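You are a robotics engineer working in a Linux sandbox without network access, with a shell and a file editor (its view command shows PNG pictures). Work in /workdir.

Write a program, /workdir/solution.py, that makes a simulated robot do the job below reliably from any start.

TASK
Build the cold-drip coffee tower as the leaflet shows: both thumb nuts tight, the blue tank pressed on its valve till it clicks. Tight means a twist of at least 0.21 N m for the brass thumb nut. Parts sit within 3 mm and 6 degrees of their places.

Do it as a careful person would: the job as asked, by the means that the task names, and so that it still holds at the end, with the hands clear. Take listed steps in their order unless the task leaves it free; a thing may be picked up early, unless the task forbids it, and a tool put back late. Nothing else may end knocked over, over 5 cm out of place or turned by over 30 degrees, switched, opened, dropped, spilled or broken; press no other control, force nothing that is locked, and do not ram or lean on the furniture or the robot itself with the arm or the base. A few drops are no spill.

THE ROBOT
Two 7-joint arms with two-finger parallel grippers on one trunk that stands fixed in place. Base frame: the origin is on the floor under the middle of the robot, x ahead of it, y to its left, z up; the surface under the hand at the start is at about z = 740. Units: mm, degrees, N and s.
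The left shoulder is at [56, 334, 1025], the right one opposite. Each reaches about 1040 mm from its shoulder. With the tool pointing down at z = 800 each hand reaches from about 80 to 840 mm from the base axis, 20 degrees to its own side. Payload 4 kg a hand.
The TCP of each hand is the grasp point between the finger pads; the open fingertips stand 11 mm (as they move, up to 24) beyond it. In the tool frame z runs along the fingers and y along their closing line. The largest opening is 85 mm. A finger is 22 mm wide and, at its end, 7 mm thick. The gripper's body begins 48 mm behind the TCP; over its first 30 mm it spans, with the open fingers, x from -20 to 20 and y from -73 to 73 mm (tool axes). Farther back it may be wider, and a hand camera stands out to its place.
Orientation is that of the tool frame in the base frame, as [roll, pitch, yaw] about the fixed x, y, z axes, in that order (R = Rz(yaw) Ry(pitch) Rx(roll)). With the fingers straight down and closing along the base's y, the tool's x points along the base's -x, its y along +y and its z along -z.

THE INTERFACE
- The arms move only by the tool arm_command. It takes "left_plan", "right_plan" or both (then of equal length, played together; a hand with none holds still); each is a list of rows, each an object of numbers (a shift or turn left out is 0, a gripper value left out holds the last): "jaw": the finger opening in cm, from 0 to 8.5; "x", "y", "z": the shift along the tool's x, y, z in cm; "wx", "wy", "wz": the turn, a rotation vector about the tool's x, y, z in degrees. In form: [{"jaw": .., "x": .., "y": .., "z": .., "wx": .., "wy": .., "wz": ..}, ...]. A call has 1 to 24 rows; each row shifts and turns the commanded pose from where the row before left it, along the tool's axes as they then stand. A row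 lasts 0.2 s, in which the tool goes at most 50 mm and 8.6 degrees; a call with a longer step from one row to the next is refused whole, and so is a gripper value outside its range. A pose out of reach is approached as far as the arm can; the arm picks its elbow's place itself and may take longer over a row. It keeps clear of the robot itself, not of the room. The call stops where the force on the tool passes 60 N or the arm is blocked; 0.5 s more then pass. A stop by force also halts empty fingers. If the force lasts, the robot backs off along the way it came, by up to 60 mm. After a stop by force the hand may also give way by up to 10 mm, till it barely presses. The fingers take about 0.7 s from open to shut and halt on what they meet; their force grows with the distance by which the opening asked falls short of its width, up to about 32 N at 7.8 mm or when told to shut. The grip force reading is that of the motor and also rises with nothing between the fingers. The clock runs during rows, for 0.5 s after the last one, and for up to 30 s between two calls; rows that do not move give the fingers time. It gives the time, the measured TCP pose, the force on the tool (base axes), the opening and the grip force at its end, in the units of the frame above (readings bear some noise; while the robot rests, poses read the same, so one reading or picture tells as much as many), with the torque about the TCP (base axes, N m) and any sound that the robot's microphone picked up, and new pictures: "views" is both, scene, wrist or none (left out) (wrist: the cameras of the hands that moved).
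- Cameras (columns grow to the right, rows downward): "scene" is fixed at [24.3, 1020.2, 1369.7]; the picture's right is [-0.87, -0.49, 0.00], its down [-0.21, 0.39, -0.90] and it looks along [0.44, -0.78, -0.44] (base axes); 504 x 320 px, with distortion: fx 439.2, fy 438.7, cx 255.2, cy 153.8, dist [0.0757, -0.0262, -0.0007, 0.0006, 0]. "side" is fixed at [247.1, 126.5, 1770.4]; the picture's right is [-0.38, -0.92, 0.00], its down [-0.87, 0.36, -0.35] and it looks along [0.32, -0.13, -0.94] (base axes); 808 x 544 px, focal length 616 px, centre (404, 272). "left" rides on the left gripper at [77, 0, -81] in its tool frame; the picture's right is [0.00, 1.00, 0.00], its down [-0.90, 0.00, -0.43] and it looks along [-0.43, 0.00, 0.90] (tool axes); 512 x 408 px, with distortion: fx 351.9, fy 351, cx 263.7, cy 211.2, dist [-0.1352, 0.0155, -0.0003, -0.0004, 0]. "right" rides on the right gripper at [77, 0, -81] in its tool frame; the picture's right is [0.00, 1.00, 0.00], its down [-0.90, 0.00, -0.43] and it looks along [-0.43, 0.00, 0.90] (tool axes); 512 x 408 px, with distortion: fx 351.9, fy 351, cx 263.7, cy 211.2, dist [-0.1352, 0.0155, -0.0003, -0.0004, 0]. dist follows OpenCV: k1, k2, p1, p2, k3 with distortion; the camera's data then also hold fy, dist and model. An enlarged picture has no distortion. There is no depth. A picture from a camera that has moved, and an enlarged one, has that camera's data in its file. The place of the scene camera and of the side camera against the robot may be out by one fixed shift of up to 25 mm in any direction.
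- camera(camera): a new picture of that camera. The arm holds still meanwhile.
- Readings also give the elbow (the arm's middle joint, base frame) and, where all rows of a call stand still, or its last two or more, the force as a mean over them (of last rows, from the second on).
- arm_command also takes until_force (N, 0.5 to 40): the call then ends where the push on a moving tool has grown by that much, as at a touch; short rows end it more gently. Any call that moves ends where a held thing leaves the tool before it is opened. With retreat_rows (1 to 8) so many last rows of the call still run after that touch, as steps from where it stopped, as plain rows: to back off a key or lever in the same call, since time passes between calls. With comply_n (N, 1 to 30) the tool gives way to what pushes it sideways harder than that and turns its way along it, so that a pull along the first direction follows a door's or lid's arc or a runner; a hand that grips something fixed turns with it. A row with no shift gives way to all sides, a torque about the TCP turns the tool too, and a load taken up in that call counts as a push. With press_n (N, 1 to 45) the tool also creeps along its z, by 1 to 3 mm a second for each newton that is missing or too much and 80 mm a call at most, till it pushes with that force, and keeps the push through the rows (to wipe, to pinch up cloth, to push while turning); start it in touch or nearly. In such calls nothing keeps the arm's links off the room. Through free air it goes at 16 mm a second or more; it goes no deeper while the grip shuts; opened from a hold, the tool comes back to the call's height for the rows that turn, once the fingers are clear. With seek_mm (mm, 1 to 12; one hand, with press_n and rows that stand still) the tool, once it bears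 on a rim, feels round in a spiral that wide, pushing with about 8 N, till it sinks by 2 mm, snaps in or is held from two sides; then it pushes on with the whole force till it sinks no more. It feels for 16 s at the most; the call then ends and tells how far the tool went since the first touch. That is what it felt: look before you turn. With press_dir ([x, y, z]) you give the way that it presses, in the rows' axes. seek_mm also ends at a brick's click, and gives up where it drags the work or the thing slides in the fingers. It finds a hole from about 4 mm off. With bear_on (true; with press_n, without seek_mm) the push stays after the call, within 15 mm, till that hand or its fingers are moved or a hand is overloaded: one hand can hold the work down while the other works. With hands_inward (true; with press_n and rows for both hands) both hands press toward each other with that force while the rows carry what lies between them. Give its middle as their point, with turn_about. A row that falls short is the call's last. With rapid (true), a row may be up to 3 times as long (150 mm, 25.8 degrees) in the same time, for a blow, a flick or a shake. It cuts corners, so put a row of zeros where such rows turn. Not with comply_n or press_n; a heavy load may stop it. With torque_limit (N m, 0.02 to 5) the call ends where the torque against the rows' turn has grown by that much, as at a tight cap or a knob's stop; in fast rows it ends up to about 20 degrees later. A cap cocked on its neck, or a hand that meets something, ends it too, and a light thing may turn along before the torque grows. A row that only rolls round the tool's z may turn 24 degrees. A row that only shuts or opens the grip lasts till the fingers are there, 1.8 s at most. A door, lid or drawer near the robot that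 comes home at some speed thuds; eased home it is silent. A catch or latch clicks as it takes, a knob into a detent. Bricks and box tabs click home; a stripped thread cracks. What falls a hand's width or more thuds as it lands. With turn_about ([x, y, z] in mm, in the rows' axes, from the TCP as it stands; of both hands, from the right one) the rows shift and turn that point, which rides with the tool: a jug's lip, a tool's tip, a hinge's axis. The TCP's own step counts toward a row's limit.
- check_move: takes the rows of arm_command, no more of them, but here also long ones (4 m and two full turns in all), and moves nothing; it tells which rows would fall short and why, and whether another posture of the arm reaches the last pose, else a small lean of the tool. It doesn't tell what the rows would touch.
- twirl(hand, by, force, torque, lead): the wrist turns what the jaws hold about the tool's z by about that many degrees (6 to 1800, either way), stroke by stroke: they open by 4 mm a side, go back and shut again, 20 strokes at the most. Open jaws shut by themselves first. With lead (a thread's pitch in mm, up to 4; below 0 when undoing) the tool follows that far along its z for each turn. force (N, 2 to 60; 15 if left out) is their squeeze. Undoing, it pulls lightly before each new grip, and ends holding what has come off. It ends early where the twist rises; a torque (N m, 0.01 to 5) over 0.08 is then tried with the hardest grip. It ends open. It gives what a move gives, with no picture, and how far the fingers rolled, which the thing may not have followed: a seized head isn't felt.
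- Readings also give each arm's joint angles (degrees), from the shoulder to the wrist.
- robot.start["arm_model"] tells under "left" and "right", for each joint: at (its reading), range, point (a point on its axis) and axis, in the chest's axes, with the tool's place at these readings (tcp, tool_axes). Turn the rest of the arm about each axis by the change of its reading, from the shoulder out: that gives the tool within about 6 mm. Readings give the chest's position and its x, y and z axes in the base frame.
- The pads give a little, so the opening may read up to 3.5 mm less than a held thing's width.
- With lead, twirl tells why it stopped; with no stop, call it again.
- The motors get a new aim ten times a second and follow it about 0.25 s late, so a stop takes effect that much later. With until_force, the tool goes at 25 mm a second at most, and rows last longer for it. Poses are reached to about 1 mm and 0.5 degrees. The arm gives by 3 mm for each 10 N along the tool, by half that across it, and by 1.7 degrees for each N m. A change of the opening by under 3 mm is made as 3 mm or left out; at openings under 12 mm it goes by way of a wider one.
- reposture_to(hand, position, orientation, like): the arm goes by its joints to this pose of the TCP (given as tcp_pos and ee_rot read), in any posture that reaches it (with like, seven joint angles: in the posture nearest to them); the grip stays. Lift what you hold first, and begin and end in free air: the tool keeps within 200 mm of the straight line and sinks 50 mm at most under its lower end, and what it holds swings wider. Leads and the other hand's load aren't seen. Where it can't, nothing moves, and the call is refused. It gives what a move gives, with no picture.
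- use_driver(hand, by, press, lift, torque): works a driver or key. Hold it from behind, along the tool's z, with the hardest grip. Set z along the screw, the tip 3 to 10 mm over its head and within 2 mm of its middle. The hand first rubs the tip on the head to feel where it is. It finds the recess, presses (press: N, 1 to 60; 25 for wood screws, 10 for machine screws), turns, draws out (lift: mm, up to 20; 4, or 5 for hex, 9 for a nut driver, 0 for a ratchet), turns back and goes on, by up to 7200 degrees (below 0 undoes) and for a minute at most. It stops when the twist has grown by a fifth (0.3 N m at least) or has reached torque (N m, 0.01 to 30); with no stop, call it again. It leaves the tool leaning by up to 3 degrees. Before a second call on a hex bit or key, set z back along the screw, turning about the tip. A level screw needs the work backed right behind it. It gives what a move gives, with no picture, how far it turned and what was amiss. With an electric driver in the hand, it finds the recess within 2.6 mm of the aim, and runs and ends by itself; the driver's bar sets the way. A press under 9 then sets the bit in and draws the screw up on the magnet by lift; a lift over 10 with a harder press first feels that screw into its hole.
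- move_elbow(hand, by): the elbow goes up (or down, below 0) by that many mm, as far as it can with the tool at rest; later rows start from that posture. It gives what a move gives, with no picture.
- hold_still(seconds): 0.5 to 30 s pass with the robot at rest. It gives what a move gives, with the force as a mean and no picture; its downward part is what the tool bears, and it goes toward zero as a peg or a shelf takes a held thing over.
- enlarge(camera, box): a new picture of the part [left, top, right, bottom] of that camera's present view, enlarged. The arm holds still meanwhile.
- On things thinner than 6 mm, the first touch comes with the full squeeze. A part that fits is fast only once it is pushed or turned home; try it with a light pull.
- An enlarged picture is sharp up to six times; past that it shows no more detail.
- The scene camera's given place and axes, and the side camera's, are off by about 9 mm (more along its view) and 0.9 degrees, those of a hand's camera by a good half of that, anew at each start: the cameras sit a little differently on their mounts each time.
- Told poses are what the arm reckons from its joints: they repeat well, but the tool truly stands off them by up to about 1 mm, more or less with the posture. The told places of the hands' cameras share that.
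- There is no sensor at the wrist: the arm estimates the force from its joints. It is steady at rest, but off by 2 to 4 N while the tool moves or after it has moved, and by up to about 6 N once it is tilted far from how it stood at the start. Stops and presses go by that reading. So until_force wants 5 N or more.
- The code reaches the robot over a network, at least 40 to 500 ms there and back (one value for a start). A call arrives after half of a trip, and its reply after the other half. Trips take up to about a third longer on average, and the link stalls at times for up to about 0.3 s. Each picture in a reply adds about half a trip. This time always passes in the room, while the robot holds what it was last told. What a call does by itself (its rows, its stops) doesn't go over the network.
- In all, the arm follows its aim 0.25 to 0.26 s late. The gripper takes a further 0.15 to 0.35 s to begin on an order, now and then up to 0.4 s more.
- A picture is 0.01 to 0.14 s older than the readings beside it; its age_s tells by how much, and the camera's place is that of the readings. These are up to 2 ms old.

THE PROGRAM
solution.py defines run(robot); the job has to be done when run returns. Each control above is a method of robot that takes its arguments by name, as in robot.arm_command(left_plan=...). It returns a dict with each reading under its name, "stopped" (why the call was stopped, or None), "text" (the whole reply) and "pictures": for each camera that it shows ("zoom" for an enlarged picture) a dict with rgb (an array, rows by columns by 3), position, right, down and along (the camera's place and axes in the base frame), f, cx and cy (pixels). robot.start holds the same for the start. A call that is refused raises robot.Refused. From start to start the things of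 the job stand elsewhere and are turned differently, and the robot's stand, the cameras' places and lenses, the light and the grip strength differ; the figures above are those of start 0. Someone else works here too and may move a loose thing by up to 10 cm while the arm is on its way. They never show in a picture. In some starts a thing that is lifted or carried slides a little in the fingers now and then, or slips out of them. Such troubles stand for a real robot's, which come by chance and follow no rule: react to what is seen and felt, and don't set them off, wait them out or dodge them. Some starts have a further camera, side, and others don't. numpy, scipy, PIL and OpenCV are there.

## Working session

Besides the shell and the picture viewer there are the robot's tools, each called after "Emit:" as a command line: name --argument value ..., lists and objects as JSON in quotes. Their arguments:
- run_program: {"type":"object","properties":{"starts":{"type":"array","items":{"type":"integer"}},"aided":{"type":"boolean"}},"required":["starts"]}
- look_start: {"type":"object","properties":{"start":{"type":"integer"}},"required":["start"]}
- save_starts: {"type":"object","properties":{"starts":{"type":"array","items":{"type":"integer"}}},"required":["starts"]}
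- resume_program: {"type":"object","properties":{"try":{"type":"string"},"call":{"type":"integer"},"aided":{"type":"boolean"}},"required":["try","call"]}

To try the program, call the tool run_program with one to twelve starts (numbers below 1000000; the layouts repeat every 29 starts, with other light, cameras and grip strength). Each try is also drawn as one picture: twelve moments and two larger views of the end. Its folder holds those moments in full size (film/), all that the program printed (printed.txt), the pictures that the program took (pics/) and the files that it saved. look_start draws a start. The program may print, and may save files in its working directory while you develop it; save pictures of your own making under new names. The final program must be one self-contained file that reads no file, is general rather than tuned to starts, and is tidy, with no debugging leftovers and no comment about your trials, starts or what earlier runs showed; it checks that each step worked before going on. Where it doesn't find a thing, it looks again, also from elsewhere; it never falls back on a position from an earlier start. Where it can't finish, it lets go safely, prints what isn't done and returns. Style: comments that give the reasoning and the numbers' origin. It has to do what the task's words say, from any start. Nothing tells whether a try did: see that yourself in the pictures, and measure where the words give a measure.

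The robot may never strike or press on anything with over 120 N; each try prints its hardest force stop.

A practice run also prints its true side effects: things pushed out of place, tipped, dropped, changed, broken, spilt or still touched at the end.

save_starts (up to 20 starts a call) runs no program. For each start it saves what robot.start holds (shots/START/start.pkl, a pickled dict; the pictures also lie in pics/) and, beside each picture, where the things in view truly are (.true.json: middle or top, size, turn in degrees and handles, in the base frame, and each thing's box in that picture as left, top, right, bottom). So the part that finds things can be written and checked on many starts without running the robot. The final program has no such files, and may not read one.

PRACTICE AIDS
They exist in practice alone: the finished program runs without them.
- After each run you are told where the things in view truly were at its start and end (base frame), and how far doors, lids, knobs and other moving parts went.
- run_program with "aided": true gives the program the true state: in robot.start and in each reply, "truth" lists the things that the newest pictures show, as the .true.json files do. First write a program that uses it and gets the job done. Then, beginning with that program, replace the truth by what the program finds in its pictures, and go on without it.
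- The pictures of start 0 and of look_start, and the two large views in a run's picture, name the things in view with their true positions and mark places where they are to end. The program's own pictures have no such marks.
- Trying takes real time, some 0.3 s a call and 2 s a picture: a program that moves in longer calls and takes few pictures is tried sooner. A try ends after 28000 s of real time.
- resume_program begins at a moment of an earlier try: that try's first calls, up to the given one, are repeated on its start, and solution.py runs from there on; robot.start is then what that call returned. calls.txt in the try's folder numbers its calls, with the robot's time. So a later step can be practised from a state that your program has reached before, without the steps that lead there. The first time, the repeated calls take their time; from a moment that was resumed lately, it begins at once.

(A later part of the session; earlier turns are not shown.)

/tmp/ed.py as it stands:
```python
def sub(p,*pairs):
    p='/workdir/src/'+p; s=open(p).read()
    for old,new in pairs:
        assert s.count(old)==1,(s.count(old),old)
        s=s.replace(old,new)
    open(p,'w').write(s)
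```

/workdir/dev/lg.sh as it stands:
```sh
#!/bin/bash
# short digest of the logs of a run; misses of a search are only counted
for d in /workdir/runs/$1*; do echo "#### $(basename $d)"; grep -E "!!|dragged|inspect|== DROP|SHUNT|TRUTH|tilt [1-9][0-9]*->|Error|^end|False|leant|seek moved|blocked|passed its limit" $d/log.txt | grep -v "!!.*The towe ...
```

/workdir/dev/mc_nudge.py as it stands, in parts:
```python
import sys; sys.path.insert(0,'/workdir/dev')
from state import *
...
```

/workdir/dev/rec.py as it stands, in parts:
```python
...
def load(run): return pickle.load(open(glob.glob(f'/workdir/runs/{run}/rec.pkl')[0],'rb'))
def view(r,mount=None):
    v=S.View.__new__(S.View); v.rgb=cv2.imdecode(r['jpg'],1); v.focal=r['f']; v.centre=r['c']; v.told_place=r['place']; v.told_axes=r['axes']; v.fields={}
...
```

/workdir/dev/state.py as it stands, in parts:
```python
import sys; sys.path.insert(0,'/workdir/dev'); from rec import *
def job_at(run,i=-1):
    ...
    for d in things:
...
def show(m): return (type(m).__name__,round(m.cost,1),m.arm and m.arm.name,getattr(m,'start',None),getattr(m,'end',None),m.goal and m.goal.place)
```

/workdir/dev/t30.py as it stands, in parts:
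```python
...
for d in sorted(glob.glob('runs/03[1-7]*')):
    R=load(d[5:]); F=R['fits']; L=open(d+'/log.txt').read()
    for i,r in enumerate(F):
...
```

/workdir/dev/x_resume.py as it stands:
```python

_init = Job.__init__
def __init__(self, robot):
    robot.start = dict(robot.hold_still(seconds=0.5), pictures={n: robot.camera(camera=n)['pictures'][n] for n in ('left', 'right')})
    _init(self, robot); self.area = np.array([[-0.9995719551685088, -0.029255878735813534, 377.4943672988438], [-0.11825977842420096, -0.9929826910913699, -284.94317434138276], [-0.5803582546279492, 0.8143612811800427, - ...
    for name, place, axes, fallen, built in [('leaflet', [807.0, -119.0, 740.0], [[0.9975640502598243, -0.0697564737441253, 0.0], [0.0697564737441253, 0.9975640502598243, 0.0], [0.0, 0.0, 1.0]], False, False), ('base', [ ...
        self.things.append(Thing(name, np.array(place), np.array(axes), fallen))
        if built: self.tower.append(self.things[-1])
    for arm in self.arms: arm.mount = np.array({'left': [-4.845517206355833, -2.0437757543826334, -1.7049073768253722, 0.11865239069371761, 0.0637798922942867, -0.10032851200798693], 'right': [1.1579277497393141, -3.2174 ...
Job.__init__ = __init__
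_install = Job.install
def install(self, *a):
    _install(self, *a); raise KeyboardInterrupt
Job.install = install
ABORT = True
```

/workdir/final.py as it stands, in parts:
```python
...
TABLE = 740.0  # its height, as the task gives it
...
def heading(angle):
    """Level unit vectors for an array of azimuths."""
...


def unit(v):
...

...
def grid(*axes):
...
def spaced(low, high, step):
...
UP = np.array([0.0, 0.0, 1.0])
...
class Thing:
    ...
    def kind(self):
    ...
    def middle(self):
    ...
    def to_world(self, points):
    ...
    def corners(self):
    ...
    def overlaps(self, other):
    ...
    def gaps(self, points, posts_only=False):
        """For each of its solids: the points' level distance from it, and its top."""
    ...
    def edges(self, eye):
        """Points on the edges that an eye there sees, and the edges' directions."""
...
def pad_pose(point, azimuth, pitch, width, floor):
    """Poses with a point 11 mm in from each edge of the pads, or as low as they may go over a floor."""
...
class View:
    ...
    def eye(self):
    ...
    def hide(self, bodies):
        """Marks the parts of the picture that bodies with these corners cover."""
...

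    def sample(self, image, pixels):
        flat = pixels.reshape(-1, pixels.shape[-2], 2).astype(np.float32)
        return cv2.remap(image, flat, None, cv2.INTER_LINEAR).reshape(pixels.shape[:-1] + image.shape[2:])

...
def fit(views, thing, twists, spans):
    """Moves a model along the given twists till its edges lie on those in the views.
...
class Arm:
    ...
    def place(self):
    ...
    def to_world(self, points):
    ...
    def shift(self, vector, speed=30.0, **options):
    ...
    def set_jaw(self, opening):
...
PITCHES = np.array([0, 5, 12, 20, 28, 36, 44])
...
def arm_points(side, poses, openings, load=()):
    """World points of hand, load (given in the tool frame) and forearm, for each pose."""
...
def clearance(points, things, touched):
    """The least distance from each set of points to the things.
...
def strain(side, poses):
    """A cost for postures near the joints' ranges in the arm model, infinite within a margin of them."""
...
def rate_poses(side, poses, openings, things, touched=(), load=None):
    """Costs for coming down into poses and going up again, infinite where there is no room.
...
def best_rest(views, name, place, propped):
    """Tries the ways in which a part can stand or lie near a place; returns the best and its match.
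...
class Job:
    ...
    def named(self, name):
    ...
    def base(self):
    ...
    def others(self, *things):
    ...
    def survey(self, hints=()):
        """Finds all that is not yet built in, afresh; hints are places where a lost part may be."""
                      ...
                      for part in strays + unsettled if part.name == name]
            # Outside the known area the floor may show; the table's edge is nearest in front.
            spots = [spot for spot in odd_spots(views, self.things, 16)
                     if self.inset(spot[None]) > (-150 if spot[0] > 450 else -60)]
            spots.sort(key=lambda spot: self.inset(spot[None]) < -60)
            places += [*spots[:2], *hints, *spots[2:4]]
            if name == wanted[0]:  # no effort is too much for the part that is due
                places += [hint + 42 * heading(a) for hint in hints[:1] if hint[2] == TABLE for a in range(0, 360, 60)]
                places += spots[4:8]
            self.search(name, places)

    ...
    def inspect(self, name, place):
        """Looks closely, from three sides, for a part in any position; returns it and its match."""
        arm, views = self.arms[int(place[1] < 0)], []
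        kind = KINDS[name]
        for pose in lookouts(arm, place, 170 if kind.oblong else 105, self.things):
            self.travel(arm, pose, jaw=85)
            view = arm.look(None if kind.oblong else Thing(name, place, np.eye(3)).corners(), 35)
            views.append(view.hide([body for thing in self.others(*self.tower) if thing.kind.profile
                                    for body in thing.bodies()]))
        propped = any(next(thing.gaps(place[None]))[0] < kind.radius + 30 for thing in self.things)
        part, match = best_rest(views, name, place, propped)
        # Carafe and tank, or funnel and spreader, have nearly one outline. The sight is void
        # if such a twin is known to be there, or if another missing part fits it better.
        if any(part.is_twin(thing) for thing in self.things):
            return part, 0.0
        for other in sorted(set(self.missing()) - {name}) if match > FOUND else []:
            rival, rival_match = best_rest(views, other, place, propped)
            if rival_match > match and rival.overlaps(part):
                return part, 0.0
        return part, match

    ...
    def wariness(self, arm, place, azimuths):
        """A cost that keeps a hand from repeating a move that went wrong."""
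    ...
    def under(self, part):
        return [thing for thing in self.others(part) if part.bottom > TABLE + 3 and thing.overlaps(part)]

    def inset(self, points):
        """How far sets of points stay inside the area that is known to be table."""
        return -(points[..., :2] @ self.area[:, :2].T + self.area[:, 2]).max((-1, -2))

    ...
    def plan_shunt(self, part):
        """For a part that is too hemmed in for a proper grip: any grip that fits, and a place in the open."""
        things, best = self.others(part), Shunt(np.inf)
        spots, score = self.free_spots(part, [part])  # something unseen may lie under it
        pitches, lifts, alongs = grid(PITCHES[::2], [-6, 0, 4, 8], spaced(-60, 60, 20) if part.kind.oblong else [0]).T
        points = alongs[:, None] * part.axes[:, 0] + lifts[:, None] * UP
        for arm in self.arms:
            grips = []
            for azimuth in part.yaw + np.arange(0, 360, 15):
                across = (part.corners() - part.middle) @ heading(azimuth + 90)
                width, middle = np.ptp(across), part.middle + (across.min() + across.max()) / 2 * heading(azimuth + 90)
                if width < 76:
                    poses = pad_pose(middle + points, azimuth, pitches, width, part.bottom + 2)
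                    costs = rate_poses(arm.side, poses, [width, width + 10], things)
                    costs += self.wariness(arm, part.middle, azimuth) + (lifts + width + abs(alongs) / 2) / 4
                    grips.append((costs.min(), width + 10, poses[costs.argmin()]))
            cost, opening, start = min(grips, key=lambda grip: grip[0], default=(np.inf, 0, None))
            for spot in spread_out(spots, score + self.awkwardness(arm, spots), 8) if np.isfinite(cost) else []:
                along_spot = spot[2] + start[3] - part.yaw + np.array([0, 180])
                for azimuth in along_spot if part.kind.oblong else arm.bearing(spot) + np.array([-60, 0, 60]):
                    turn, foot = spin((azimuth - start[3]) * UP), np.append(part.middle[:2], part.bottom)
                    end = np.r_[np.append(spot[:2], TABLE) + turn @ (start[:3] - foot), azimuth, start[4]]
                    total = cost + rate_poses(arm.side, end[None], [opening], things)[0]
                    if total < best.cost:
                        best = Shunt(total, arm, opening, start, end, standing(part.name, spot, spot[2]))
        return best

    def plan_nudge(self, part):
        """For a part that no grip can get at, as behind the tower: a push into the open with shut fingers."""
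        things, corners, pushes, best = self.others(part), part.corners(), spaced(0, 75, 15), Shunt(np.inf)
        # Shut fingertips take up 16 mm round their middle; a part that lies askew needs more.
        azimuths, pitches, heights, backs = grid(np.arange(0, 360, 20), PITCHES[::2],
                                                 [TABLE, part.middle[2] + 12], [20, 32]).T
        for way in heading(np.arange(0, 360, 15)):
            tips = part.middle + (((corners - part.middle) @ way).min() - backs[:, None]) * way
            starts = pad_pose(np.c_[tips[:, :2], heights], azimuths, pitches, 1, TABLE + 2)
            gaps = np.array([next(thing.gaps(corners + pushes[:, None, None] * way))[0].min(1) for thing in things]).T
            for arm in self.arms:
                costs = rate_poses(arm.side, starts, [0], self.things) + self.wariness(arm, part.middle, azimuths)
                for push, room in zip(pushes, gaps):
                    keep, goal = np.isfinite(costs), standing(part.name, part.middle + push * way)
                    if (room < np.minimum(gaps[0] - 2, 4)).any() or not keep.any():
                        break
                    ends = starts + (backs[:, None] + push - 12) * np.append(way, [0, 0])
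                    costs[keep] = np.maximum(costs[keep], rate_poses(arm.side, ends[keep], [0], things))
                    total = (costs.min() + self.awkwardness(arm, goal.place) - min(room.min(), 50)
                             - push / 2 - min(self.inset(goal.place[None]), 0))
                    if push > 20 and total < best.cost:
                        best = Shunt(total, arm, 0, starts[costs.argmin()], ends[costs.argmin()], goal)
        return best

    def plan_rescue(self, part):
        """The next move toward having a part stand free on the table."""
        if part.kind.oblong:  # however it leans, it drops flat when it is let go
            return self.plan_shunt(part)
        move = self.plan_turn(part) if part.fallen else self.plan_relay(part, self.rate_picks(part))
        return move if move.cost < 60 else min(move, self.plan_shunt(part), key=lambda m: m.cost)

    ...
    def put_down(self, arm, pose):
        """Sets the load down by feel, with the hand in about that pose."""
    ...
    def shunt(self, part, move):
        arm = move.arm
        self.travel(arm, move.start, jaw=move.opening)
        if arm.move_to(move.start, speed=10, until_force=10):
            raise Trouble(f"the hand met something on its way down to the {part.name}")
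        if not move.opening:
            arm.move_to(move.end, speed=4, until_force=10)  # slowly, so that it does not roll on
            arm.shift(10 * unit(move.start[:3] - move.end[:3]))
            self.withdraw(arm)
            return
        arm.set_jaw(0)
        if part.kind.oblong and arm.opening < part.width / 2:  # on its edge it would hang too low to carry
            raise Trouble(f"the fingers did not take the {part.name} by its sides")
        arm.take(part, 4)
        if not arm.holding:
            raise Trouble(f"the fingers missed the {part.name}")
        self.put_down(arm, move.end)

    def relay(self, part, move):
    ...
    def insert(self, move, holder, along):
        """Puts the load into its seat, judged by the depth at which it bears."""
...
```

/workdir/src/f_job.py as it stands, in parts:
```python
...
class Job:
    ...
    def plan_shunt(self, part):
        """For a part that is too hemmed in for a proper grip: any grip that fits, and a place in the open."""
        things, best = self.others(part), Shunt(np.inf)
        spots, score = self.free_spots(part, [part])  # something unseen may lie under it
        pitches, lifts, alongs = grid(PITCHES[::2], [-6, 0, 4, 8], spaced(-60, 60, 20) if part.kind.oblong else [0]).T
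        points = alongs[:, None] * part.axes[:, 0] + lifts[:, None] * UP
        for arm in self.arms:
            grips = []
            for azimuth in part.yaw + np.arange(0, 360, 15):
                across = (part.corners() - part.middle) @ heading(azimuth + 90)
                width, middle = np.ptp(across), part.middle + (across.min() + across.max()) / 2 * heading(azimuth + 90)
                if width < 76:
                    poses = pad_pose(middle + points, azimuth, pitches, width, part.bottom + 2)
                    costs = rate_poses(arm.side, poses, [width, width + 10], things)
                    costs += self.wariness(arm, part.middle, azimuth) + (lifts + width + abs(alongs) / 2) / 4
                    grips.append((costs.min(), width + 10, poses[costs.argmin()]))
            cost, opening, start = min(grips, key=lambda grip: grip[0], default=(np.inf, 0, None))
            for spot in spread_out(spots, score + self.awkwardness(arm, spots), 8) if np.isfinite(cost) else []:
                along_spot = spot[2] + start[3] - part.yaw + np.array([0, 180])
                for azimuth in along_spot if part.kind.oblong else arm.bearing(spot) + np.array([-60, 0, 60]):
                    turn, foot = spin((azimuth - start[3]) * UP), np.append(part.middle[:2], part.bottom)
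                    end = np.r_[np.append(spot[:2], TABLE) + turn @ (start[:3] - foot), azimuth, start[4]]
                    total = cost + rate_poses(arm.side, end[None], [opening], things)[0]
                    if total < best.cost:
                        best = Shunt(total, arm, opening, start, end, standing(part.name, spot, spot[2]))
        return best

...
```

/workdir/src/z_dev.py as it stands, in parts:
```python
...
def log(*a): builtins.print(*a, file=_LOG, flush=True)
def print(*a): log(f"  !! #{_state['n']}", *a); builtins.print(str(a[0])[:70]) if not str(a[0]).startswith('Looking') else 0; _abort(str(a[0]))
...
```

```bash
cd /workdir; dev/lg.sh 049 135 32
```

```text
#### 049_start205
 SHUNT NUDGE funnel tilt 0 at [437 160] -> [474 95] left [407 212 768 300 0]
== DROP spreader #255 [ 44 82 147] from base
 SHUNT NUDGE pale board tilt 0 at [ 561 -242] -> [ 542 -314] right [ 590 -138 771 80 28]
== DROP lid #568 [ 29 -14 291] from base
 #597 ins lid at [ 678 -389] m=1.56 tilt 150 err [0.2 1.1 0.6] tilt 151
 TRUTH odd {'lid': [([675, -390, 753], 151)]}
 SHUNT NUDGE lid tilt 150 at [ 675 -389] -> [ 610 -351] right [ 727 -419 779 340 0]
 #610 ins lid at [ 610 -351] m=1.36 tilt 150 err [-0.2 0.8 0.3] tilt 150
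 plan lid at [ 612 -344] right pitch -4 az 324->-30 cost 10.3 RELAY [ 535 -257] tilt 150->150
 #646 ins lid at [ 540 -260] m=1.40 tilt 149 err [-0.1 0 0.3] tilt 150
 plan lid at [ 536 -257] right pitch -44 az 330->-30 cost 18.3 RELAY [ 550 -214] tilt 149->70
end 712 1779.4 301MB {}
#### 049_start208
 dragged to [590 -88] 7
== DROP funnel #214 [-40 69 188] from base
 SHUNT NUDGE filter tilt 0 at [472 131] -> [510 196] left [447 88 786 300 0]
 SHUNT NUDGE nut tilt 0 at [ 700 -260] -> [ 625 -260] right [ 746 -260 772 0 0]
== DROP lid #669 [ 47 -125 236] from base
end 729 1644.2 295MB {}
#### 049_start212
 dragged to [579 -74] 22
 SHUNT NUDGE dark board tilt 0 at [552 422] -> [514 487] left [615 313 771 320 0]
 !! #224 SLIP
 SHUNT NUDGE nut tilt 0 at [453 -27] -> [388 -65] left [494 2 771 260 28]
 !! #402 SLIP
== DROP tank #597 [-23 -38 262] from base
== DROP lid #673 [-14 -37 293] from base
end 732 1754.5 298MB {}
#### 049_start214
== DROP cup #175 [ 3 72 232] from base
 SHUNT NUDGE pale board tilt 0 at [ 692 -194] -> [ 672 -121] right [ 708 -253 771 20 0]
 SHUNT NUDGE nut tilt 0 at [ 553 -338] -> [ 478 -338] right [ 599 -338 772 0 0]
== DROP tank #521 [102 -53 190] from base
end 611 1492.1 317MB {}
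#### 049_start216
 !! #123 SLIP
 SHUNT NUDGE cup tilt 0 at [506 54] -> [469 119] left [536 3 792 40 0]
== DROP spreader #301 [127 36 141] from base
 SHUNT NUDGE pale board tilt 0 at [ 656 -413] -> [ 675 -486] right [ 623 -292 771 0 0]
== DROP lid #604 [ -43 -104 252] from base
 (1 misses)
 #666 ins lid at [ 634 6 1011] m=1.11 tilt 171 low 261.1 err [ 45 53.2 239.9] tilt 0
 TRUTH odd {'lid': [([590, -46, 774], 0)]}
 SHUNT no nudge lid
 plan lid at [635 5] left pitch -44 az 220->-120 cost 23.9 RELAY [606 250] tilt 171->70
 !! #681 SLIP
 (10 misses)
 TRUTH odd {'valve': [([617, 52, 782], 57)], 'lid': [([590, -46, 774], 0)], 'tank': [([585, 56, 803], 57)]}
 (2 misses)
 TRUTH odd {'valve': [([617, 52, 782], 57)], 'lid': [([590, -46, 774], 0)], 'tank': [([585, 56, 803], 57)]}
 !! #860 Starting afresh: the lid cannot be found.
end 862 2585.4 431MB {'valve': [([617, 52, 782], 57)], 'tank': [([585, 56, 803], 57)]}
#### 049_start220
 mount left False on tank [0 0 0 0 0 0] rms [0.58 0.47 0.42] err [-56.5 -28.8 0 ] tilt 0
 dragged to [563 20] 3
== DROP carafe #197 [ 57 84 131] from base
 (8 misses)
 #309 ins carafe at [640 68] m=1.31 tilt 89 low 21 err [ 0 -0.9 0 ] tilt 89
 TRUTH odd {'carafe': [([641, 70, 790], 89)]}
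 SHUNT NUDGE carafe tilt 89 at [641 69] -> [716 69] left [575 78 812 280 44]
 (1 misses)
 #375 ins carafe at [740 80] m=1.30 tilt 90 err [ 0.6 -1 -0.9] tilt 90
 TRUTH odd {'carafe': [([758, 91, 769], 90)]}
 SHUNT carafe left [755 90 769 359 28] -> [696 161 770 -15 28] jaw 70 cost 23.3
== DROP funnel #439 [ 7 66 178] from base
 !! #519 SLIP
 SHUNT NUDGE spreader tilt 0 at [606 252] -> [534 271] left [664 236 773 340 0]
 !! #783 SLIP
 #850 ins nut at [ 475 -191] m=1.17 tilt 179 err [-1.4 1 -0.2] tilt 180
 TRUTH odd {'nut': [([476, -193, 747], 180)]}
 SHUNT NUDGE nut tilt 179 at [ 475 -192] -> [ 494 -120] right [ 463 -236 772 60 0]
 #865 ins nut at [ 494 -120] m=1.12 tilt 178 err [-2 1 -0.1] tilt 180
 plan nut at [ 507 -126] right pitch -36 az 8->150 cost 18.6 RELAY [ 506 -144] tilt 178->90
 #903 ins nut at [ 500 -140] m=0.99 tilt 90 err [-1.6 0.7 -0.1] tilt 90
 plan nut at [ 507 -137] right pitch -44 az 147->120 cost 14.1 RELAY [ 500 -140] tilt 90->0
 !! #957 SLIP
 SHUNT NUDGE valve tilt 0 at [ 533 -323] -> [ 533 -248] right [ 533 -374 786 0 0]
 #1060 ins valve at [ 533 -248] m=1.21 tilt 57 err [-1.1 0.7 -0.1] tilt 57
 plan valve at [ 532 -281] right pitch -28 az 84->60 cost 9.6 RELAY [ 580 -260] tilt 57->0
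end 1188 3049.1 503MB {}
```

```bash
cd /workdir; cat > /tmp/veto.py <<'E'
import sys; sys.path.insert(0,'/workdir/dev')
from rec import *
from final import *
import os,glob
files=sorted(glob.glob('/workdir/runs/0[34]*/rec.pkl'))[::-1][int(sys.argv[1])::2]
for f in files:
    d=os.path.dirname(f); log=open(d+'/log.txt').read()
    ns=[(int(a),n,float(m)) for a,n,z,m in re.findall(r'#(\d+) inspect (\w+) at \[.*? (\d+)\.\] \d+s m=(\S+)',log) if float(m)>0.55 and (int(z)>750 or True)]
    if not ns: continue
    R=pickle.load(open(f,'rb'))
    if 'states' not in R: continue
    for r in R.get('inspect',[]):
        if not any(a==r['n'] and n==r['name'] for a,n,m in ns): continue
        st=[s for s in R['states'] if s[0]>=r['n']] or R['states'][-1:]
        ths=[(dict(x),) for x in st[0][1]]; tower=[Thing(x['name'],x['place'],x['axes']) for x, in ths if x['built'] or x['name']=='base']
        if np.linalg.norm((r['place']-tower[0].place)[:2])>125: continue
        vs=[view(v) for v in r['views']]
        part,m=best_rest(vs,r['name'],r['place'],True)
        if not any(part.overlaps(t) for t in tower): continue
        out=[]
        for band in (1.5,2.5):
            ms=[]
            for v in vs:
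                v=copy(v); bodies=[]
                for t in tower:
                    if t.name=='base' or abs(t.place[2]+t.kind.top-part.middle[2])<25:
                        p,tan=t.edges(v.eye); side=band*unit(np.cross(tan,v.eye-p))
                        bodies+=list(p[:,None]+np.stack([a*2.5*tan+b*side for a in(1,-1) for b in (1,-1)],1))
                ms.append(v.hide(bodies))
            out.append(fit(ms,part,np.eye(6)[:3],[0.3]*3)[1])
        t=r['truth']; err=np.linalg.norm(part.middle-t['centre']) if t else -1
        print(os.path.basename(d),r['n'],r['name'],f"z{r['place'][2]:.0f} m={m:.2f} masked {np.round(out,2)} tilt {part.tilt:.0f}/{t and t['tilt']} low {part.bottom-TABLE:.0f} err {err:.0f}",flush=True)
E
(OMP_NUM_THREADS=1 timeout 550 python3 /tmp/veto.py 0 > /tmp/m1.txt 2>&1 &) ; OMP_NUM_THREADS=1 timeout 550 python3 /tmp/veto.py 1 > /tmp/m2.txt 2>&1; sleep 15; cat /tmp/m1.txt /tmp/m2.txt | cut -c1-140 | sort | head -80
```

```text
035_start90 1371 tank z936 m=0.60 masked [0.17 0.16] tilt 132/0 low 219 err 316
037_start100 442 nut z948 m=0.55 masked [0.63 0.67] tilt 66/0 low 225 err 129
037_start100 594 nut z955 m=0.49 masked [0.09 0.09] tilt 76/0 low 216 err 161
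037_start100 696 nut z955 m=0.60 masked [0.31 0.35] tilt 95/0 low 216 err 142
037_start100 921 nut z955 m=0.53 masked [0.69 0.72] tilt 66/0 low 225 err 130
049_start216 666 lid z1011 m=1.07 masked [0.02 0.01] tilt 171/0 low 261 err 250
049_start220 309 carafe z740 m=1.26 masked [1.36 1.38] tilt 89/89 low 21 err 1
```

```bash
cd /workdir; cat > /tmp/veto2.py <<'E'
import sys; sys.path.insert(0,'/workdir/dev')
from rec import *
from final import *
import os,glob,collections
res=collections.defaultdict(list)
for f in sorted(glob.glob('/workdir/runs/046*/rec.pkl'))[:8]:
    R=pickle.load(open(f,'rb')); seated={}
    b=[x for x in R['states'][-1][1] if x['name']=='base'][0]; base=Thing('base',b['place'],b['axes'])
    for r in R['fits']:
        if r['who'][:2]==['update','insert'] and r['name'] not in ('base','stud'):
            part=Thing(r['name'],*r['found'])
            if part.name in seated: continue
            tower=[base,*seated.values()]; seated[part.name]=part
            if part.kind.oblong: continue
            part=replace(part,fallen=True)
            v=view(r); m0=fit([v],part,np.eye(6)[:3],[.3]*3)[1]; out=[]
            for band in (1.5,2.5):
                bodies=[]
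                for t in tower:
                    if abs(t.place[2]+t.kind.top-part.middle[2])<part.kind.top/2+15:
                        p,tan=t.edges(v.eye); side=band*unit(np.cross(tan,v.eye-p))
                        bodies+=list(p[:,None]+np.stack([a*2.5*tan+b*side for a in(1,-1) for b in (1,-1)],1))
                out.append(fit([copy(v).hide(bodies)],part,np.eye(6)[:3],[.3]*3)[1])
            res[part.name].append([m0,*out])
for k,v in res.items(): print(k,len(v),'mean',np.mean(v,0),'min',np.min(v,0))
E
OMP_NUM_THREADS=1 timeout 550 python3 /tmp/veto2.py
```

```text
carafe 8 mean [1.73 1.73 1.73] min [1.44 1.44 1.44]
funnel 8 mean [2.34 2.15 1.34] min [2.22 1.09 0.03]
cup 7 mean [1.61 1.65 1.67] min [1.51 1.5  1.51]
filter 7 mean [0.69 0.93 1.01] min [0.56 0.74 0.81]
spreader 7 mean [2.48 2.64 2.58] min [2.29 2.39 1.86]
valve 7 mean [1.26 1.27 1.31] min [1.14 1.15 1.2 ]
tank 7 mean [1.84 1.85 1.86] min [1.61 1.48 1.48]
lid 7 mean [1.79 1.95 1.94] min [1.69 1.77 1.7 ]
```

```bash
cd /workdir; python3 - <<'E'
import sys
sys.path.insert(0,'/tmp')
from ed import sub
sub('b_vision.py',
('''    def sample(self, image, pixels):
''','''    def without_edges(self, things):
        """A copy in which 1.5 mm to each side of these things' edges are hidden."""
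        patches = []
        for points, tangents in (thing.edges(self.eye) for thing in things):
            across = unit(np.cross(tangents, self.eye - points))
            patches += list(points[:, None] + grid([-2.5, 2.5], [-1.5, 1.5]) @ np.stack([tangents, across], 1))
        return copy(self).hide(patches)

    def sample(self, image, pixels):
'''))
sub('f_job.py',
('''        part, match = best_rest(views, name, place, propped)
''','''        part, match = best_rest(views, name, place, propped)
        # A rim of the tower can pass for that of a part lying in it, so its other edges have to fit too.
        level = [thing for thing in self.tower
                 if abs(thing.place[2] + thing.kind.top - part.middle[2]) < kind.top / 2 + 15]
        if level:
            match = min(match, fit([view.without_edges(level) for view in views], part, np.eye(6)[:3], [0.3] * 3)[1])
'''),
('''                places += spots[4:8]
''','''                places += [*self.base.to_world(grid([-45, 45], [-45, 45], [22])), *spots[4:8]]  # also on the plate
'''))
E
./mk.sh; awk 'length>120' final.py
cat > /tmp/mkres.py <<'E'
import sys; sys.path.insert(0,'/workdir/dev')
from state import *
R=load(sys.argv[1]); n,things,area=[s for s in R['states'] if s[0]>=int(sys.argv[2])][0]
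mounts={r['hand']:r['mount'].tolist() for r in R['fits']}
ts=[(d['name'],d['place'].tolist(),d['axes'].tolist(),d['fallen'],d['built']) for d in things if d['name'] not in sys.argv[4:]]
order=['carafe','funnel','dark board','cup','filter','spreader','pale board','nut','valve','tank','lid']
ts.sort(key=lambda t: order.index(t[0]) if t[0] in order else -1)
open('/workdir/dev/x_resume.py','w').write(f'''
_init = Job.__init__
def __init__(self, robot):
    robot.start = dict(robot.hold_still(seconds=0.5), pictures={{n: robot.camera(camera=n)['pictures'][n] for n in ('left', 'right')}})
    _init(self, robot); self.area = np.array({area.tolist()})
    for name, place, axes, fallen, built in {ts}:
        self.things.append(Thing(name, np.array(place), np.array(axes), fallen))
        if built: self.tower.append(self.things[-1])
    for arm in self.arms: arm.mount = np.array({mounts}[arm.name])
Job.__init__ = __init__
Job.prepare = lambda self: [arm.set_jaw(85) for arm in self.arms] and self.survey([np.array(h, float) for h in {sys.argv[3]}])
ABORT = True
''')
E
grep -nE "DROP lid|inspect lid" runs/049_start216/log.txt | head -4 | cut -c1-120; python3 /tmp/mkres.py 049_start216 660 "[[592,-97,740],[634,6,1011]]" lid; ./mk.sh ../dev/x_resume.py; sed -n '604,612p' runs/049_start216/calls.txt
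```

```text
204:== DROP lid #604 row 9 at [ -43. -104.  252.] from base
210:  #659 inspect lid at [590. -98. 740.] 29s m=0.25 tilt 68 low -0.4 err [ 18.9 -46.7  -6.1] tilt 0
211:  #666 inspect lid at [ 634.    6. 1011.] 29s m=1.11 tilt 171 low 261.1 err [ 45.   53.2 239.9] tilt 0
225:  #732 inspect lid at [ 632.    6. 1001.] 28s m=0.30 tilt 78 low 271.7 err [ 24.3  37.5 266.6] tilt 0
604 1614.5 s arm_command
605 1615.9 s arm_command
606 1619.6 s arm_command
607 1621.9 s arm_command
608 1622.3 s enlarge
609 1624.7 s arm_command
610 1628.0 s reposture_to
611 1631.8 s arm_command
612 1632.2 s enlarge
```

Emit:
resume_program --try "049_start216" --call 611 --aided true

```text
start 216: the program ran to its end; ended at 2584 s after 309 calls; force stops 0; side effects: none; picture: runs/050_start216/film.png
truly, at the start (base frame, mm): tower base middle [635.0, 8.0, 849.0], turned -90.0 degrees; clear carafe middle [474.0, 146.0, 770.0], turned 36.0 degrees; black funnel middle [758.0, 281.0, 748.0], turned 176.0 degrees; dark shelf board middle [576.0, 242.0, 746.0], turned -97.0 degrees; amber grounds cup middle [506.0, 55.0, 767.0], turned -7.0 degrees; mesh filter middle [680.0, 245.0, 761.0], turned 59.0 degrees; white drip spreader middle [793.0, 49.0, 747.0], turned 45.0 degrees; pale shelf board middle [656.0, -413.0, 746.0], turned 129.0 degrees; steel drip valve middle [680.0, -201.0, 761.0], turned 46.0 degrees; wooden tank lid middle [514.0, -268.0, 752.0], turned 80.0 degrees; brass thumb nut middle [499.0, -192.0, 747.0], turned -39.0 degrees; brass thumb nut middle [732.0, -108.0, 747.0], turned -135.0 degrees; blue water tank middle [490.0, -31.0, 773.0], turned 19.0 degrees
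truly, at the end (base frame, mm): tower base middle [635.0, 8.0, 849.0], turned -90.0 degrees; clear carafe middle [635.0, 7.0, 792.0], turned 28.0 degrees; black funnel middle [635.0, 6.0, 822.0], turned 138.0 degrees; dark shelf board middle [635.0, 7.0, 858.0], turned -90.0 degrees; amber grounds cup middle [635.0, 7.0, 869.0], turned 2.0 degrees; mesh filter middle [635.0, 7.0, 866.0], turned 54.0 degrees; white drip spreader middle [635.0, 7.0, 896.0], turned -3.0 degrees; pale shelf board middle [635.0, 7.0, 942.0], turned -90.0 degrees; steel drip valve middle [635.0, 7.0, 947.0], turned 65.0 degrees; wooden tank lid middle [635.0, 7.0, 1023.0], turned -50.0 degrees; brass thumb nut middle [634.0, 78.0, 955.0], turned -23.0 degrees; brass thumb nut middle [635.0, -62.0, 955.0], turned -151.0 degrees; blue water tank middle [635.0, 7.0, 985.0], turned 4.0 degrees
The tower stands, with both nuts tight and the tank clicked home.
```

```bash
cd /workdir; cut -c1-150 runs/050_start216/log.txt | grep -vE "reposture|^ *$" | head -40
```

```text
  #56 inspect lid at [592. -97. 740.] 30s m=0.18 tilt 2 low 0.0 err [ 17.9 -41.5 -21.3] tilt 0
  #63 inspect lid at [ 634.    6. 1011.] 28s m=1.03 tilt 169 low 261.8 err [ 45.1  53.2 240.7] tilt 0
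  #70 inspect lid at [634. -97. 740.] 30s m=0.19 tilt 121 low 1.1 err [ 37.3 -50.2  -8.8] tilt 0
  #77 inspect lid at [613. -61. 740.] 28s m=0.91 tilt 0 low 21.4 err [-0.6 -1.2 -0.5] tilt 0
  TRUTH odd {'lid': [([590.0, -46.0, 774.0], 0)]}
  survey #77 worst [('lid', np.float64(1.4)), ('base', np.float64(1.0))] tube [array([ 498., -330.])]
  base err [ 0. -1.  0.] tilt 0 dyaw 0.3
== #77 t=1897.8 install ('lid', 'tank', 0)
  plan lid at [589. -47.] left pitch 36 az -15->-52 cost 11.8 RELAY [ 660. -280.] tilt 0->0
    #80 fit lid approach m=1.31 d=[1. 1. 0.] err [ 0.4 -0.1 -0.5] tilt 0
      #82 arm_command ['stopped in row 12 (left hand): touch'] F [-2.8, -0.6, -0.9] [-0.04, -0.7, 0.34] [582.1, -44.6, 963.3] 31.7 
  !! #82 Looking again: the hand met something on its way down to the lid.
  #133 inspect lid at [590. -46. 740.] 28s m=0.91 tilt 0 low 21.8 err [-0.6 -1.4 -0.2] tilt 0
  TRUTH odd {'lid': [([590.0, -46.0, 774.0], 0)]}
  survey #133 worst [('lid', np.float64(1.5)), ('base', np.float64(0.8))] tube [array([ 498., -330.])]
  base err [ 0.  -0.8  0. ] tilt 0 dyaw 0.0
  plan lid at [589. -47.] right pitch 36 az -15->8 cost 13.0 RELAY [700. 200.] tilt 0->0
    #136 fit lid approach m=1.53 d=[ 0.2 -0.2  0. ] err [-0.4 -1.6 -0.2] tilt 0
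      #138 arm_command ['stopped in row 12 (right hand): touch'] F [-3.7, -0.2, 4.5] [0.06, 0.28, -0.18] [580.0, -44.4, 961.0] 31.7 
  !! #138 Looking again: the hand met something on its way down to the lid.
  #192 inspect lid at [590. -48. 740.] 30s m=0.91 tilt 0 low 21.2 err [-0.6 -1.3 -0.6] tilt 0
  TRUTH odd {'lid': [([590.0, -46.0, 774.0], 0)]}
  survey #192 worst [('lid', np.float64(1.5)), ('base', np.float64(1.3))] tube [array([ 499., -330.])]
  base err [ 0.  -1.3  0. ] tilt 0 dyaw 0.3
  plan lid at [589. -47.] left pitch 44 az 7->-45 cost 13.1 RELAY [ 620. -320.] tilt 0->0
    #195 fit lid approach m=1.49 d=[1.5 1.4 0. ] err [ 0.9  0.2 -0.6] tilt 0
    #199 fit lid grip m=1.33 d=[-0.2  0.2  0. ] err [ 0.7  0.3 -0.6] tilt 0
    #203 fit lid grip m=1.08 d=[0.  0.5 0. ] err [ 0.7 -0.2 -0.6] tilt 0
      #205 arm_command ['stopped in row 10 (left hand): the held thing left the tool'] F [-3.6, 1.3, -3.1] [-0.25, -0.96, -0.17] [579.0, -47.2, 909.8]
  !! #205 Looking again: the left arm stopped on its way up: stopped in row 10 (left hand): the held thing left the tool; the commanded pose is now th
  #258 inspect lid at [591. -45. 740.] 31s m=0.84 tilt 53 low -0.3 err [-0.3 -1.6  0.4] tilt 53
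  TRUTH odd {'lid': [([568.0, -47.0, 766.0], 53)]}
  survey #258 worst [('lid', np.float64(1.6)), ('base', np.float64(1.3))] tube [array([ 499., -330.])]
  base err [-0.2 -1.3  0. ] tilt 0 dyaw 0.0
  SHUNT lid left [562. -51. 781.  15.  44.] -> [658. 206. 781. -73.  44.] jaw 67 cost 61.8
    #265 route left miss [  0.  -1. 122.  -0.  -0.] joints [-41.  65. -72.  81.  25.  48.  57.] off [-21.  20. -51.  -1.  62.  -4. -45.]
      #266 move_elbow ['by 115'] F [-0.8, -3.0, -2.2] [0.18, -0.44, 0.21] [658.0, 205.4, 926.7] 38.4 
      #269 arm_command ['stopped in row 13 (left hand): touch'] F [-0.9, -3.4, -0.6] [0.07, -0.32, 0.28] [658.8, 205.9, 783.8] 38.4 
      #270 arm_command ['stopped in row 4 (left hand): touch'] F [-1.8, -3.4, -0.6] [0.08, -0.46, 0.42] [658.7, 205.7, 783.7] 38.4 
  #270 lower short 2.8 lateral [1.1 0.1] F [-1.8, -3.4, -0.6]
```

```bash
cd /workdir; python3 - <<'E'
import sys
sys.path.insert(0,'/tmp')
from ed import sub
sub('f_job.py',
('''        return [thing for thing in self.others(part) if part.bottom > TABLE + 3 and thing.overlaps(part)]
''','''        return [thing for thing in self.others(part) if part.bottom > thing.bottom + 3 and thing.overlaps(part)]
'''),
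('''[TABLE, part.middle[2] + 12], [20, 32]).T''','''[part.bottom, part.middle[2] + 12], [20, 32]).T'''),
('''azimuths, pitches, 1, TABLE + 2)''','''azimuths, pitches, 1, part.bottom + 2)'''),
('''        if part.kind.oblong:  # however it leans, it drops flat when it is let go
''','''        if any(thing.bottom > part.middle[2] + 30 and thing.overlaps(part) for thing in self.tower):
            move = self.plan_nudge(part)  # lifted, it would catch under a board
            if move.arm:
                return move
        if part.kind.oblong:  # however it leans, it drops flat when it is let go
'''))
E
./mk.sh; awk 'length>120' final.py; cat > /tmp/q.py <<'E'
import sys; sys.path.insert(0,'/workdir/dev')
from state import *
import time
j=job_at('050_start216',0)
lid=j.named('lid'); print(lid.place,[t.name for t in j.under(lid)])
t0=time.time(); print(show(j.plan_rescue(lid)), time.time()-t0)
print(show(j.plan_nudge(lid)))
for t in j.tower: print(t.name,[u.name for u in j.under(t)])
E
OMP_NUM_THREADS=1 timeout 500 python3 /tmp/q.py; grep -n "under(" final.py
```

```text
[589.35 -47.15 761.5 ] ['base']
('Move', inf, None, None, None, None) 14.467260122299194
('Shunt', inf, None, None, None, None)
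carafe ['base']
funnel ['base', 'carafe']
dark board ['base', 'carafe', 'funnel', 'cup', 'filter', 'lid']
cup ['base', 'carafe', 'funnel']
filter ['base', 'carafe', 'funnel', 'cup']
spreader ['base', 'carafe', 'funnel', 'dark board', 'cup', 'filter']
pale board ['base', 'carafe', 'funnel', 'dark board', 'cup', 'filter', 'spreader', 'valve', 'lid']
nut ['base', 'dark board', 'pale board']
nut ['base', 'dark board', 'pale board']
valve ['base', 'carafe', 'funnel', 'dark board', 'cup', 'filter', 'spreader']
tank ['base', 'carafe', 'funnel', 'dark board', 'cup', 'filter', 'spreader', 'pale board', 'valve']
1475:            ratings = self.rate(part, [part], self.under(part), askew)
1480:    def under(self, part):
1544:            self.others(part), self.under(part)) for arm in self.arms}
```

```bash
cd /workdir; python3 - <<'E'
import sys
sys.path.insert(0,'/tmp')
from ed import sub
sub('f_job.py',
('''        if any(thing.bottom > part.middle[2] + 30 and thing.overlaps(part) for thing in self.tower):
            move = self.plan_nudge(part)  # lifted, it would catch under a board
            if move.arm:
                return move
        if part.kind.oblong:  # however it leans, it drops flat when it is let go
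''','''        if part.kind.oblong or self.covered(part):  # however a board leans, it drops flat when it is let go
'''),
('''    def inset(self, points):
''','''    def covered(self, part):
        """Whether it has rolled under a board of the tower, on which it would catch if it were lifted."""
        return any(thing.kind.oblong and thing.bottom > part.middle[2] + 30
                   and next(thing.gaps(part.corners()))[0].min() < 1 for thing in self.tower)

    def inset(self, points):
'''),
('''        pitches, lifts, alongs = grid(PITCHES[::2], [-6, 0, 4, 8], spaced(-60, 60, 20) if part.kind.oblong else [0]).T
        points = alongs[:, None] * part.axes[:, 0] + lifts[:, None] * UP
''','''        offsets = spaced(-60, 60, 20) if part.kind.oblong else [-7, 0, 7]  # a pad reaches 11 mm to each side
        pitches, lifts, alongs = grid(PITCHES[::2], [-6, 0, 4, 8], offsets).T
'''),
('''                    poses = pad_pose(middle + points, azimuth, pitches, width, part.bottom + 2)
''','''                    points = middle + np.c_[alongs, lifts] @ [part.axes[:, 0] if part.kind.oblong else heading(azimuth), UP]
                    poses = pad_pose(points, azimuth, pitches, width, part.bottom + 2)
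'''),
('''                    costs += self.wariness(arm, part.middle, azimuth) + (lifts + width + abs(alongs) / 2) / 4
''','''                    costs += self.wariness(arm, part.middle, azimuth) + (lifts + width) / 4 + 7 * abs(alongs / offsets[0])
'''),
('''        self.put_down(arm, move.end)
''','''        if self.covered(part):
            across = self.base.axes[:, 1]
            arm.shift(30 * np.sign((part.middle - self.base.place) @ across) * across + 5 * UP, speed=5, until_force=12)
        self.put_down(arm, move.end)
'''))
sub('f_job.py',
('''                    points = middle + np.c_[alongs, lifts] @ [part.axes[:, 0] if part.kind.oblong else heading(azimuth), UP]
                    poses = pad_pose(points, azimuth, pitches, width, part.bottom + 2)
                    costs = rate_poses(arm.side, poses, [width, width + 10], things)
                    costs += self.wariness(arm, part.middle, azimuth) + (lifts + width) / 4 + 7 * abs(alongs / offsets[0])
''','''                    way = part.axes[:, 0] if part.kind.oblong else heading(azimuth)
                    poses = pad_pose(middle + np.c_[alongs, lifts] @ [way, UP], azimuth, pitches, width, part.bottom + 2)
                    costs = rate_poses(arm.side, poses, [width, width + 10], things) + 7 * abs(alongs / offsets[0])
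                    costs += self.wariness(arm, part.middle, azimuth) + (lifts + width) / 4
'''))
E
./mk.sh; awk 'length>120' final.py; OMP_NUM_THREADS=1 timeout 500 python3 /tmp/q.py | head -3
```

```text
                    poses = pad_pose(middle + np.c_[alongs, lifts] @ [way, UP], azimuth, pitches, width, part.bottom + 2)
[589.35 -47.15 761.5 ] ['base']
('Shunt', inf, None, None, None, None) 2.295362710952759
('Shunt', inf, None, None, None, None)
```

```bash
cd /workdir; cat > /tmp/q.py <<'E'
import sys; sys.path.insert(0,'/workdir/dev')
from state import *
from final import *
j=job_at('050_start216',0)
part=j.named('lid')
for az in (0,15):
  for arm in j.arms:
    poses=pad_pose(part.middle-7*heading(az)+0*UP,az,np.array([28,44.]),57,part.bottom+2)
    pts=arm_points(arm.side,poses,[57,67])
    print(az,arm.name,strain(arm.side,poses),{t.name:clearance(pts,[t],()).round(1).tolist() for t in j.others(part) if clearance(pts,[t],()).min()<12})
E
OMP_NUM_THREADS=1 timeout 500 python3 /tmp/q.py
```

```text
0 left [0.74  inf] {'base': [1.7, 3.6], 'dark board': [9.5, 8.8], 'pale board': [0.0, 8.0], 'nut': [-4.8, 25.0]}
0 right [0.86  inf] {'base': [1.7, 3.6], 'dark board': [9.5, 8.8], 'pale board': [0.0, 8.0], 'nut': [-4.8, 25.0]}
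15 left [0.87 1.38] {'base': [3.6, 3.6], 'dark board': [1.0, 0.4], 'cup': [10.6, 22.5], 'spreader': [5.5, 21.6], 'pale board': [0.0, 0.0], 'nut': [-0.4, 17.4], 'tank': [5.3, 21.3]}
15 right [0.7 inf] {'base': [3.6, 3.6], 'dark board': [1.0, 0.4], 'cup': [10.6, 22.5], 'spreader': [5.5, 21.6], 'pale board': [0.0, 0.0], 'nut': [-0.4, 17.4], 'tank': [5.3, 21.3]}
```

```bash
cd /workdir; python3 - <<'E'
import sys
sys.path.insert(0,'/tmp')
from ed import sub
sub('f_job.py',
('''grid(PITCHES[::2], [-6, 0, 4, 8], offsets).T''','''grid(PITCHES, [-6, 0, 4, 8], offsets).T'''),
('''                    way = part.axes[:, 0] if part.kind.oblong else heading(azimuth)
                    poses = pad_pose(middle + np.c_[alongs, lifts] @ [way, UP], azimuth, pitches, width, part.bottom + 2)
''','''                    ways = [part.axes[:, 0] if part.kind.oblong else heading(azimuth), UP]
                    poses = pad_pose(middle + np.c_[alongs, lifts] @ ways, azimuth, pitches, width, part.bottom + 2)
'''))
E
./mk.sh; awk 'length>120' final.py; cat > /tmp/q.py <<'E'
import sys; sys.path.insert(0,'/workdir/dev')
from state import *
import time
j=job_at('050_start216',0)
lid=j.named('lid')
t0=time.time(); print(show(j.plan_rescue(lid)), time.time()-t0)
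E
OMP_NUM_THREADS=1 timeout 500 python3 /tmp/q.py
(OMP_NUM_THREADS=1 timeout 500 python3 dev/mc_nudge.py 1 400 > /tmp/m1.txt 2>&1 &) ; OMP_NUM_THREADS=1 timeout 500 python3 dev/mc_nudge.py 2 400 > /tmp/m2.txt 2>&1; sleep 25; cat /tmp/m1.txt /tmp/m2.txt | sed 's/\. / /g; s/\.\]/]/g; s/  */ /g' | cut -c1-130 | sort | grep -v ^nudge | head -30
```

```text
('Shunt', inf, None, None, None, None) 4.394189357757568
Counter({'direct': 234, 'FAIL': 5, 'nudge': 4})
Counter({'direct': 290, 'nudge': 3, 'FAIL': 2})
FAIL ['nudge'] start158 nut 0 rel [-7 92] at [727 17] base [635 9] -90
FAIL [] start145 nut 90 rel [-28 79] at [663 10] base [584 -18] -89
FAIL [] start146 nut 0 rel [70 97] at [ 789 -322] base [ 685 -262] -84
FAIL [] start152 nut 0 rel [116 44] at [586 -79] base [ 472 -128] 3
FAIL [] start177 nut 180 rel [119 12] at [716 170] base [638 81] 43
FAIL [] start187 nut 90 rel [-34 78] at [713 41] base [635 7] -90
FAIL [] start187 valve 57 rel [-18 78] at [712 26] base [635 7] -90
```

```bash
cd /workdir; python3 - <<'E'
import sys
sys.path.insert(0,'/tmp')
from ed import sub
sub('f_job.py',('''for azimuth in part.yaw + np.arange(0, 360, 15):''','''for azimuth in part.yaw + np.arange(0, 360, 7.5):'''))
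E
./mk.sh; OMP_NUM_THREADS=1 timeout 500 python3 /tmp/q.py;  python3 /tmp/mkres.py 050_start216 70 "[[590,-47,740]]" lid; ./mk.sh ../dev/x_resume.py
```

```text
('Shunt', np.float64(52.9), 'left', array([576.44, -48.85, 787.3 ,   7.5 ,  44.  ]), array([656.11, 212.43, 765.79, -72.64,  44.  ]), array([660., 200., 740.])) 12.548184394836426
```

Emit:
resume_program --try "049_start216" --call 611 --aided true

```text
start 216: the program ran to its end; ended at 2716 s after 249 calls; force stops 0; side effects: none; picture: runs/051_start216/film.png
truly, at the start (base frame, mm): tower base middle [635.0, 8.0, 849.0], turned -90.0 degrees; clear carafe middle [474.0, 146.0, 770.0], turned 36.0 degrees; black funnel middle [758.0, 281.0, 748.0], turned 176.0 degrees; dark shelf board middle [576.0, 242.0, 746.0], turned -97.0 degrees; amber grounds cup middle [506.0, 55.0, 767.0], turned -7.0 degrees; mesh filter middle [680.0, 245.0, 761.0], turned 59.0 degrees; white drip spreader middle [793.0, 49.0, 747.0], turned 45.0 degrees; pale shelf board middle [656.0, -413.0, 746.0], turned 129.0 degrees; steel drip valve middle [680.0, -201.0, 761.0], turned 46.0 degrees; wooden tank lid middle [514.0, -268.0, 752.0], turned 80.0 degrees; brass thumb nut middle [499.0, -192.0, 747.0], turned -39.0 degrees; brass thumb nut middle [732.0, -108.0, 747.0], turned -135.0 degrees; blue water tank middle [490.0, -31.0, 773.0], turned 19.0 degrees
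truly, at the end (base frame, mm): tower base middle [635.0, 8.0, 849.0], turned -90.0 degrees; clear carafe middle [635.0, 7.0, 792.0], turned 28.0 degrees; black funnel middle [635.0, 6.0, 822.0], turned 138.0 degrees; dark shelf board middle [635.0, 7.0, 858.0], turned -90.0 degrees; amber grounds cup middle [635.0, 7.0, 869.0], turned 2.0 degrees; white drip spreader middle [635.0, 7.0, 896.0], turned -3.0 degrees; pale shelf board middle [635.0, 7.0, 942.0], turned -90.0 degrees; steel drip valve middle [635.0, 7.0, 947.0], turned 65.0 degrees; wooden tank lid middle [635.0, 7.0, 1023.0], turned -102.0 degrees; brass thumb nut middle [634.0, 78.0, 955.0], turned -23.0 degrees; brass thumb nut middle [635.0, -62.0, 955.0], turned -151.0 degrees; blue water tank middle [635.0, 7.0, 985.0], turned 4.0 degrees
The tower stands, with both nuts tight and the tank clicked home.
```

```bash
cd /workdir; dev/lg.sh 051 150 30; grep -E "touch|lower" runs/051_start216/log.txt | cut -c1-140 | head
```

```text
#### 051_start216
 TRUTH odd {'lid': [([590, -46, 774], 0)]}
 SHUNT lid left [576 -49 787 7 44] -> [656 212 766 -73 44] jaw 67 cost 59.9
 !! #64 SLIP
 #97 ins lid at [660 134] m=0.70 tilt 31 err [ 0.2 0.4 -0.1] tilt 34
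 (1 misses)
 #112 ins lid at [656 136] m=0.69 tilt 31 err [ 0.1 0.4 -0.2] tilt 34
 (11 misses)
 TRUTH odd {'lid': [([656, 128, 763], 34)]}
 plan lid at [656 122] left pitch -20 az 92->-30 cost 17.8 RELAY [660 200] tilt 31->0
end 249 2716.2 345MB {}
      #69 arm_command ['stopped in row 13 (left hand): touch'] F [-2.0, 0.7, 0.0] [-0.15, -0.43, 0.18] [576.6, -49.8, 786.9] 0.0 
      #209 arm_command ['stopped in row 8 (left hand): touch'] F [-1.4, -2.1, 0.1] [0.2, -0.35, 0.36] [658.6, 198.8, 762.3] 55.7 
      #210 arm_command ['stopped in row 5 (left hand): touch'] F [-1.3, -1.5, -1.6] [0.08, -0.21, 0.28] [658.7, 198.7, 762.3] 55.7 
  #210 lower short 19.2 lateral [ 0.1 -1. ] F [-1.3, -1.5, -1.6]
      #244 arm_command ['stopped in row 7 (left hand): touch'] F [-1.0, -2.0, -0.1] [0.11, -0.35, 0.41] [632.5, 8.8, 1051.1] 16.0 
  #244 lower short 0.2 lateral [0.4 0.1] F [-1.0, -2.0, -0.1]
```

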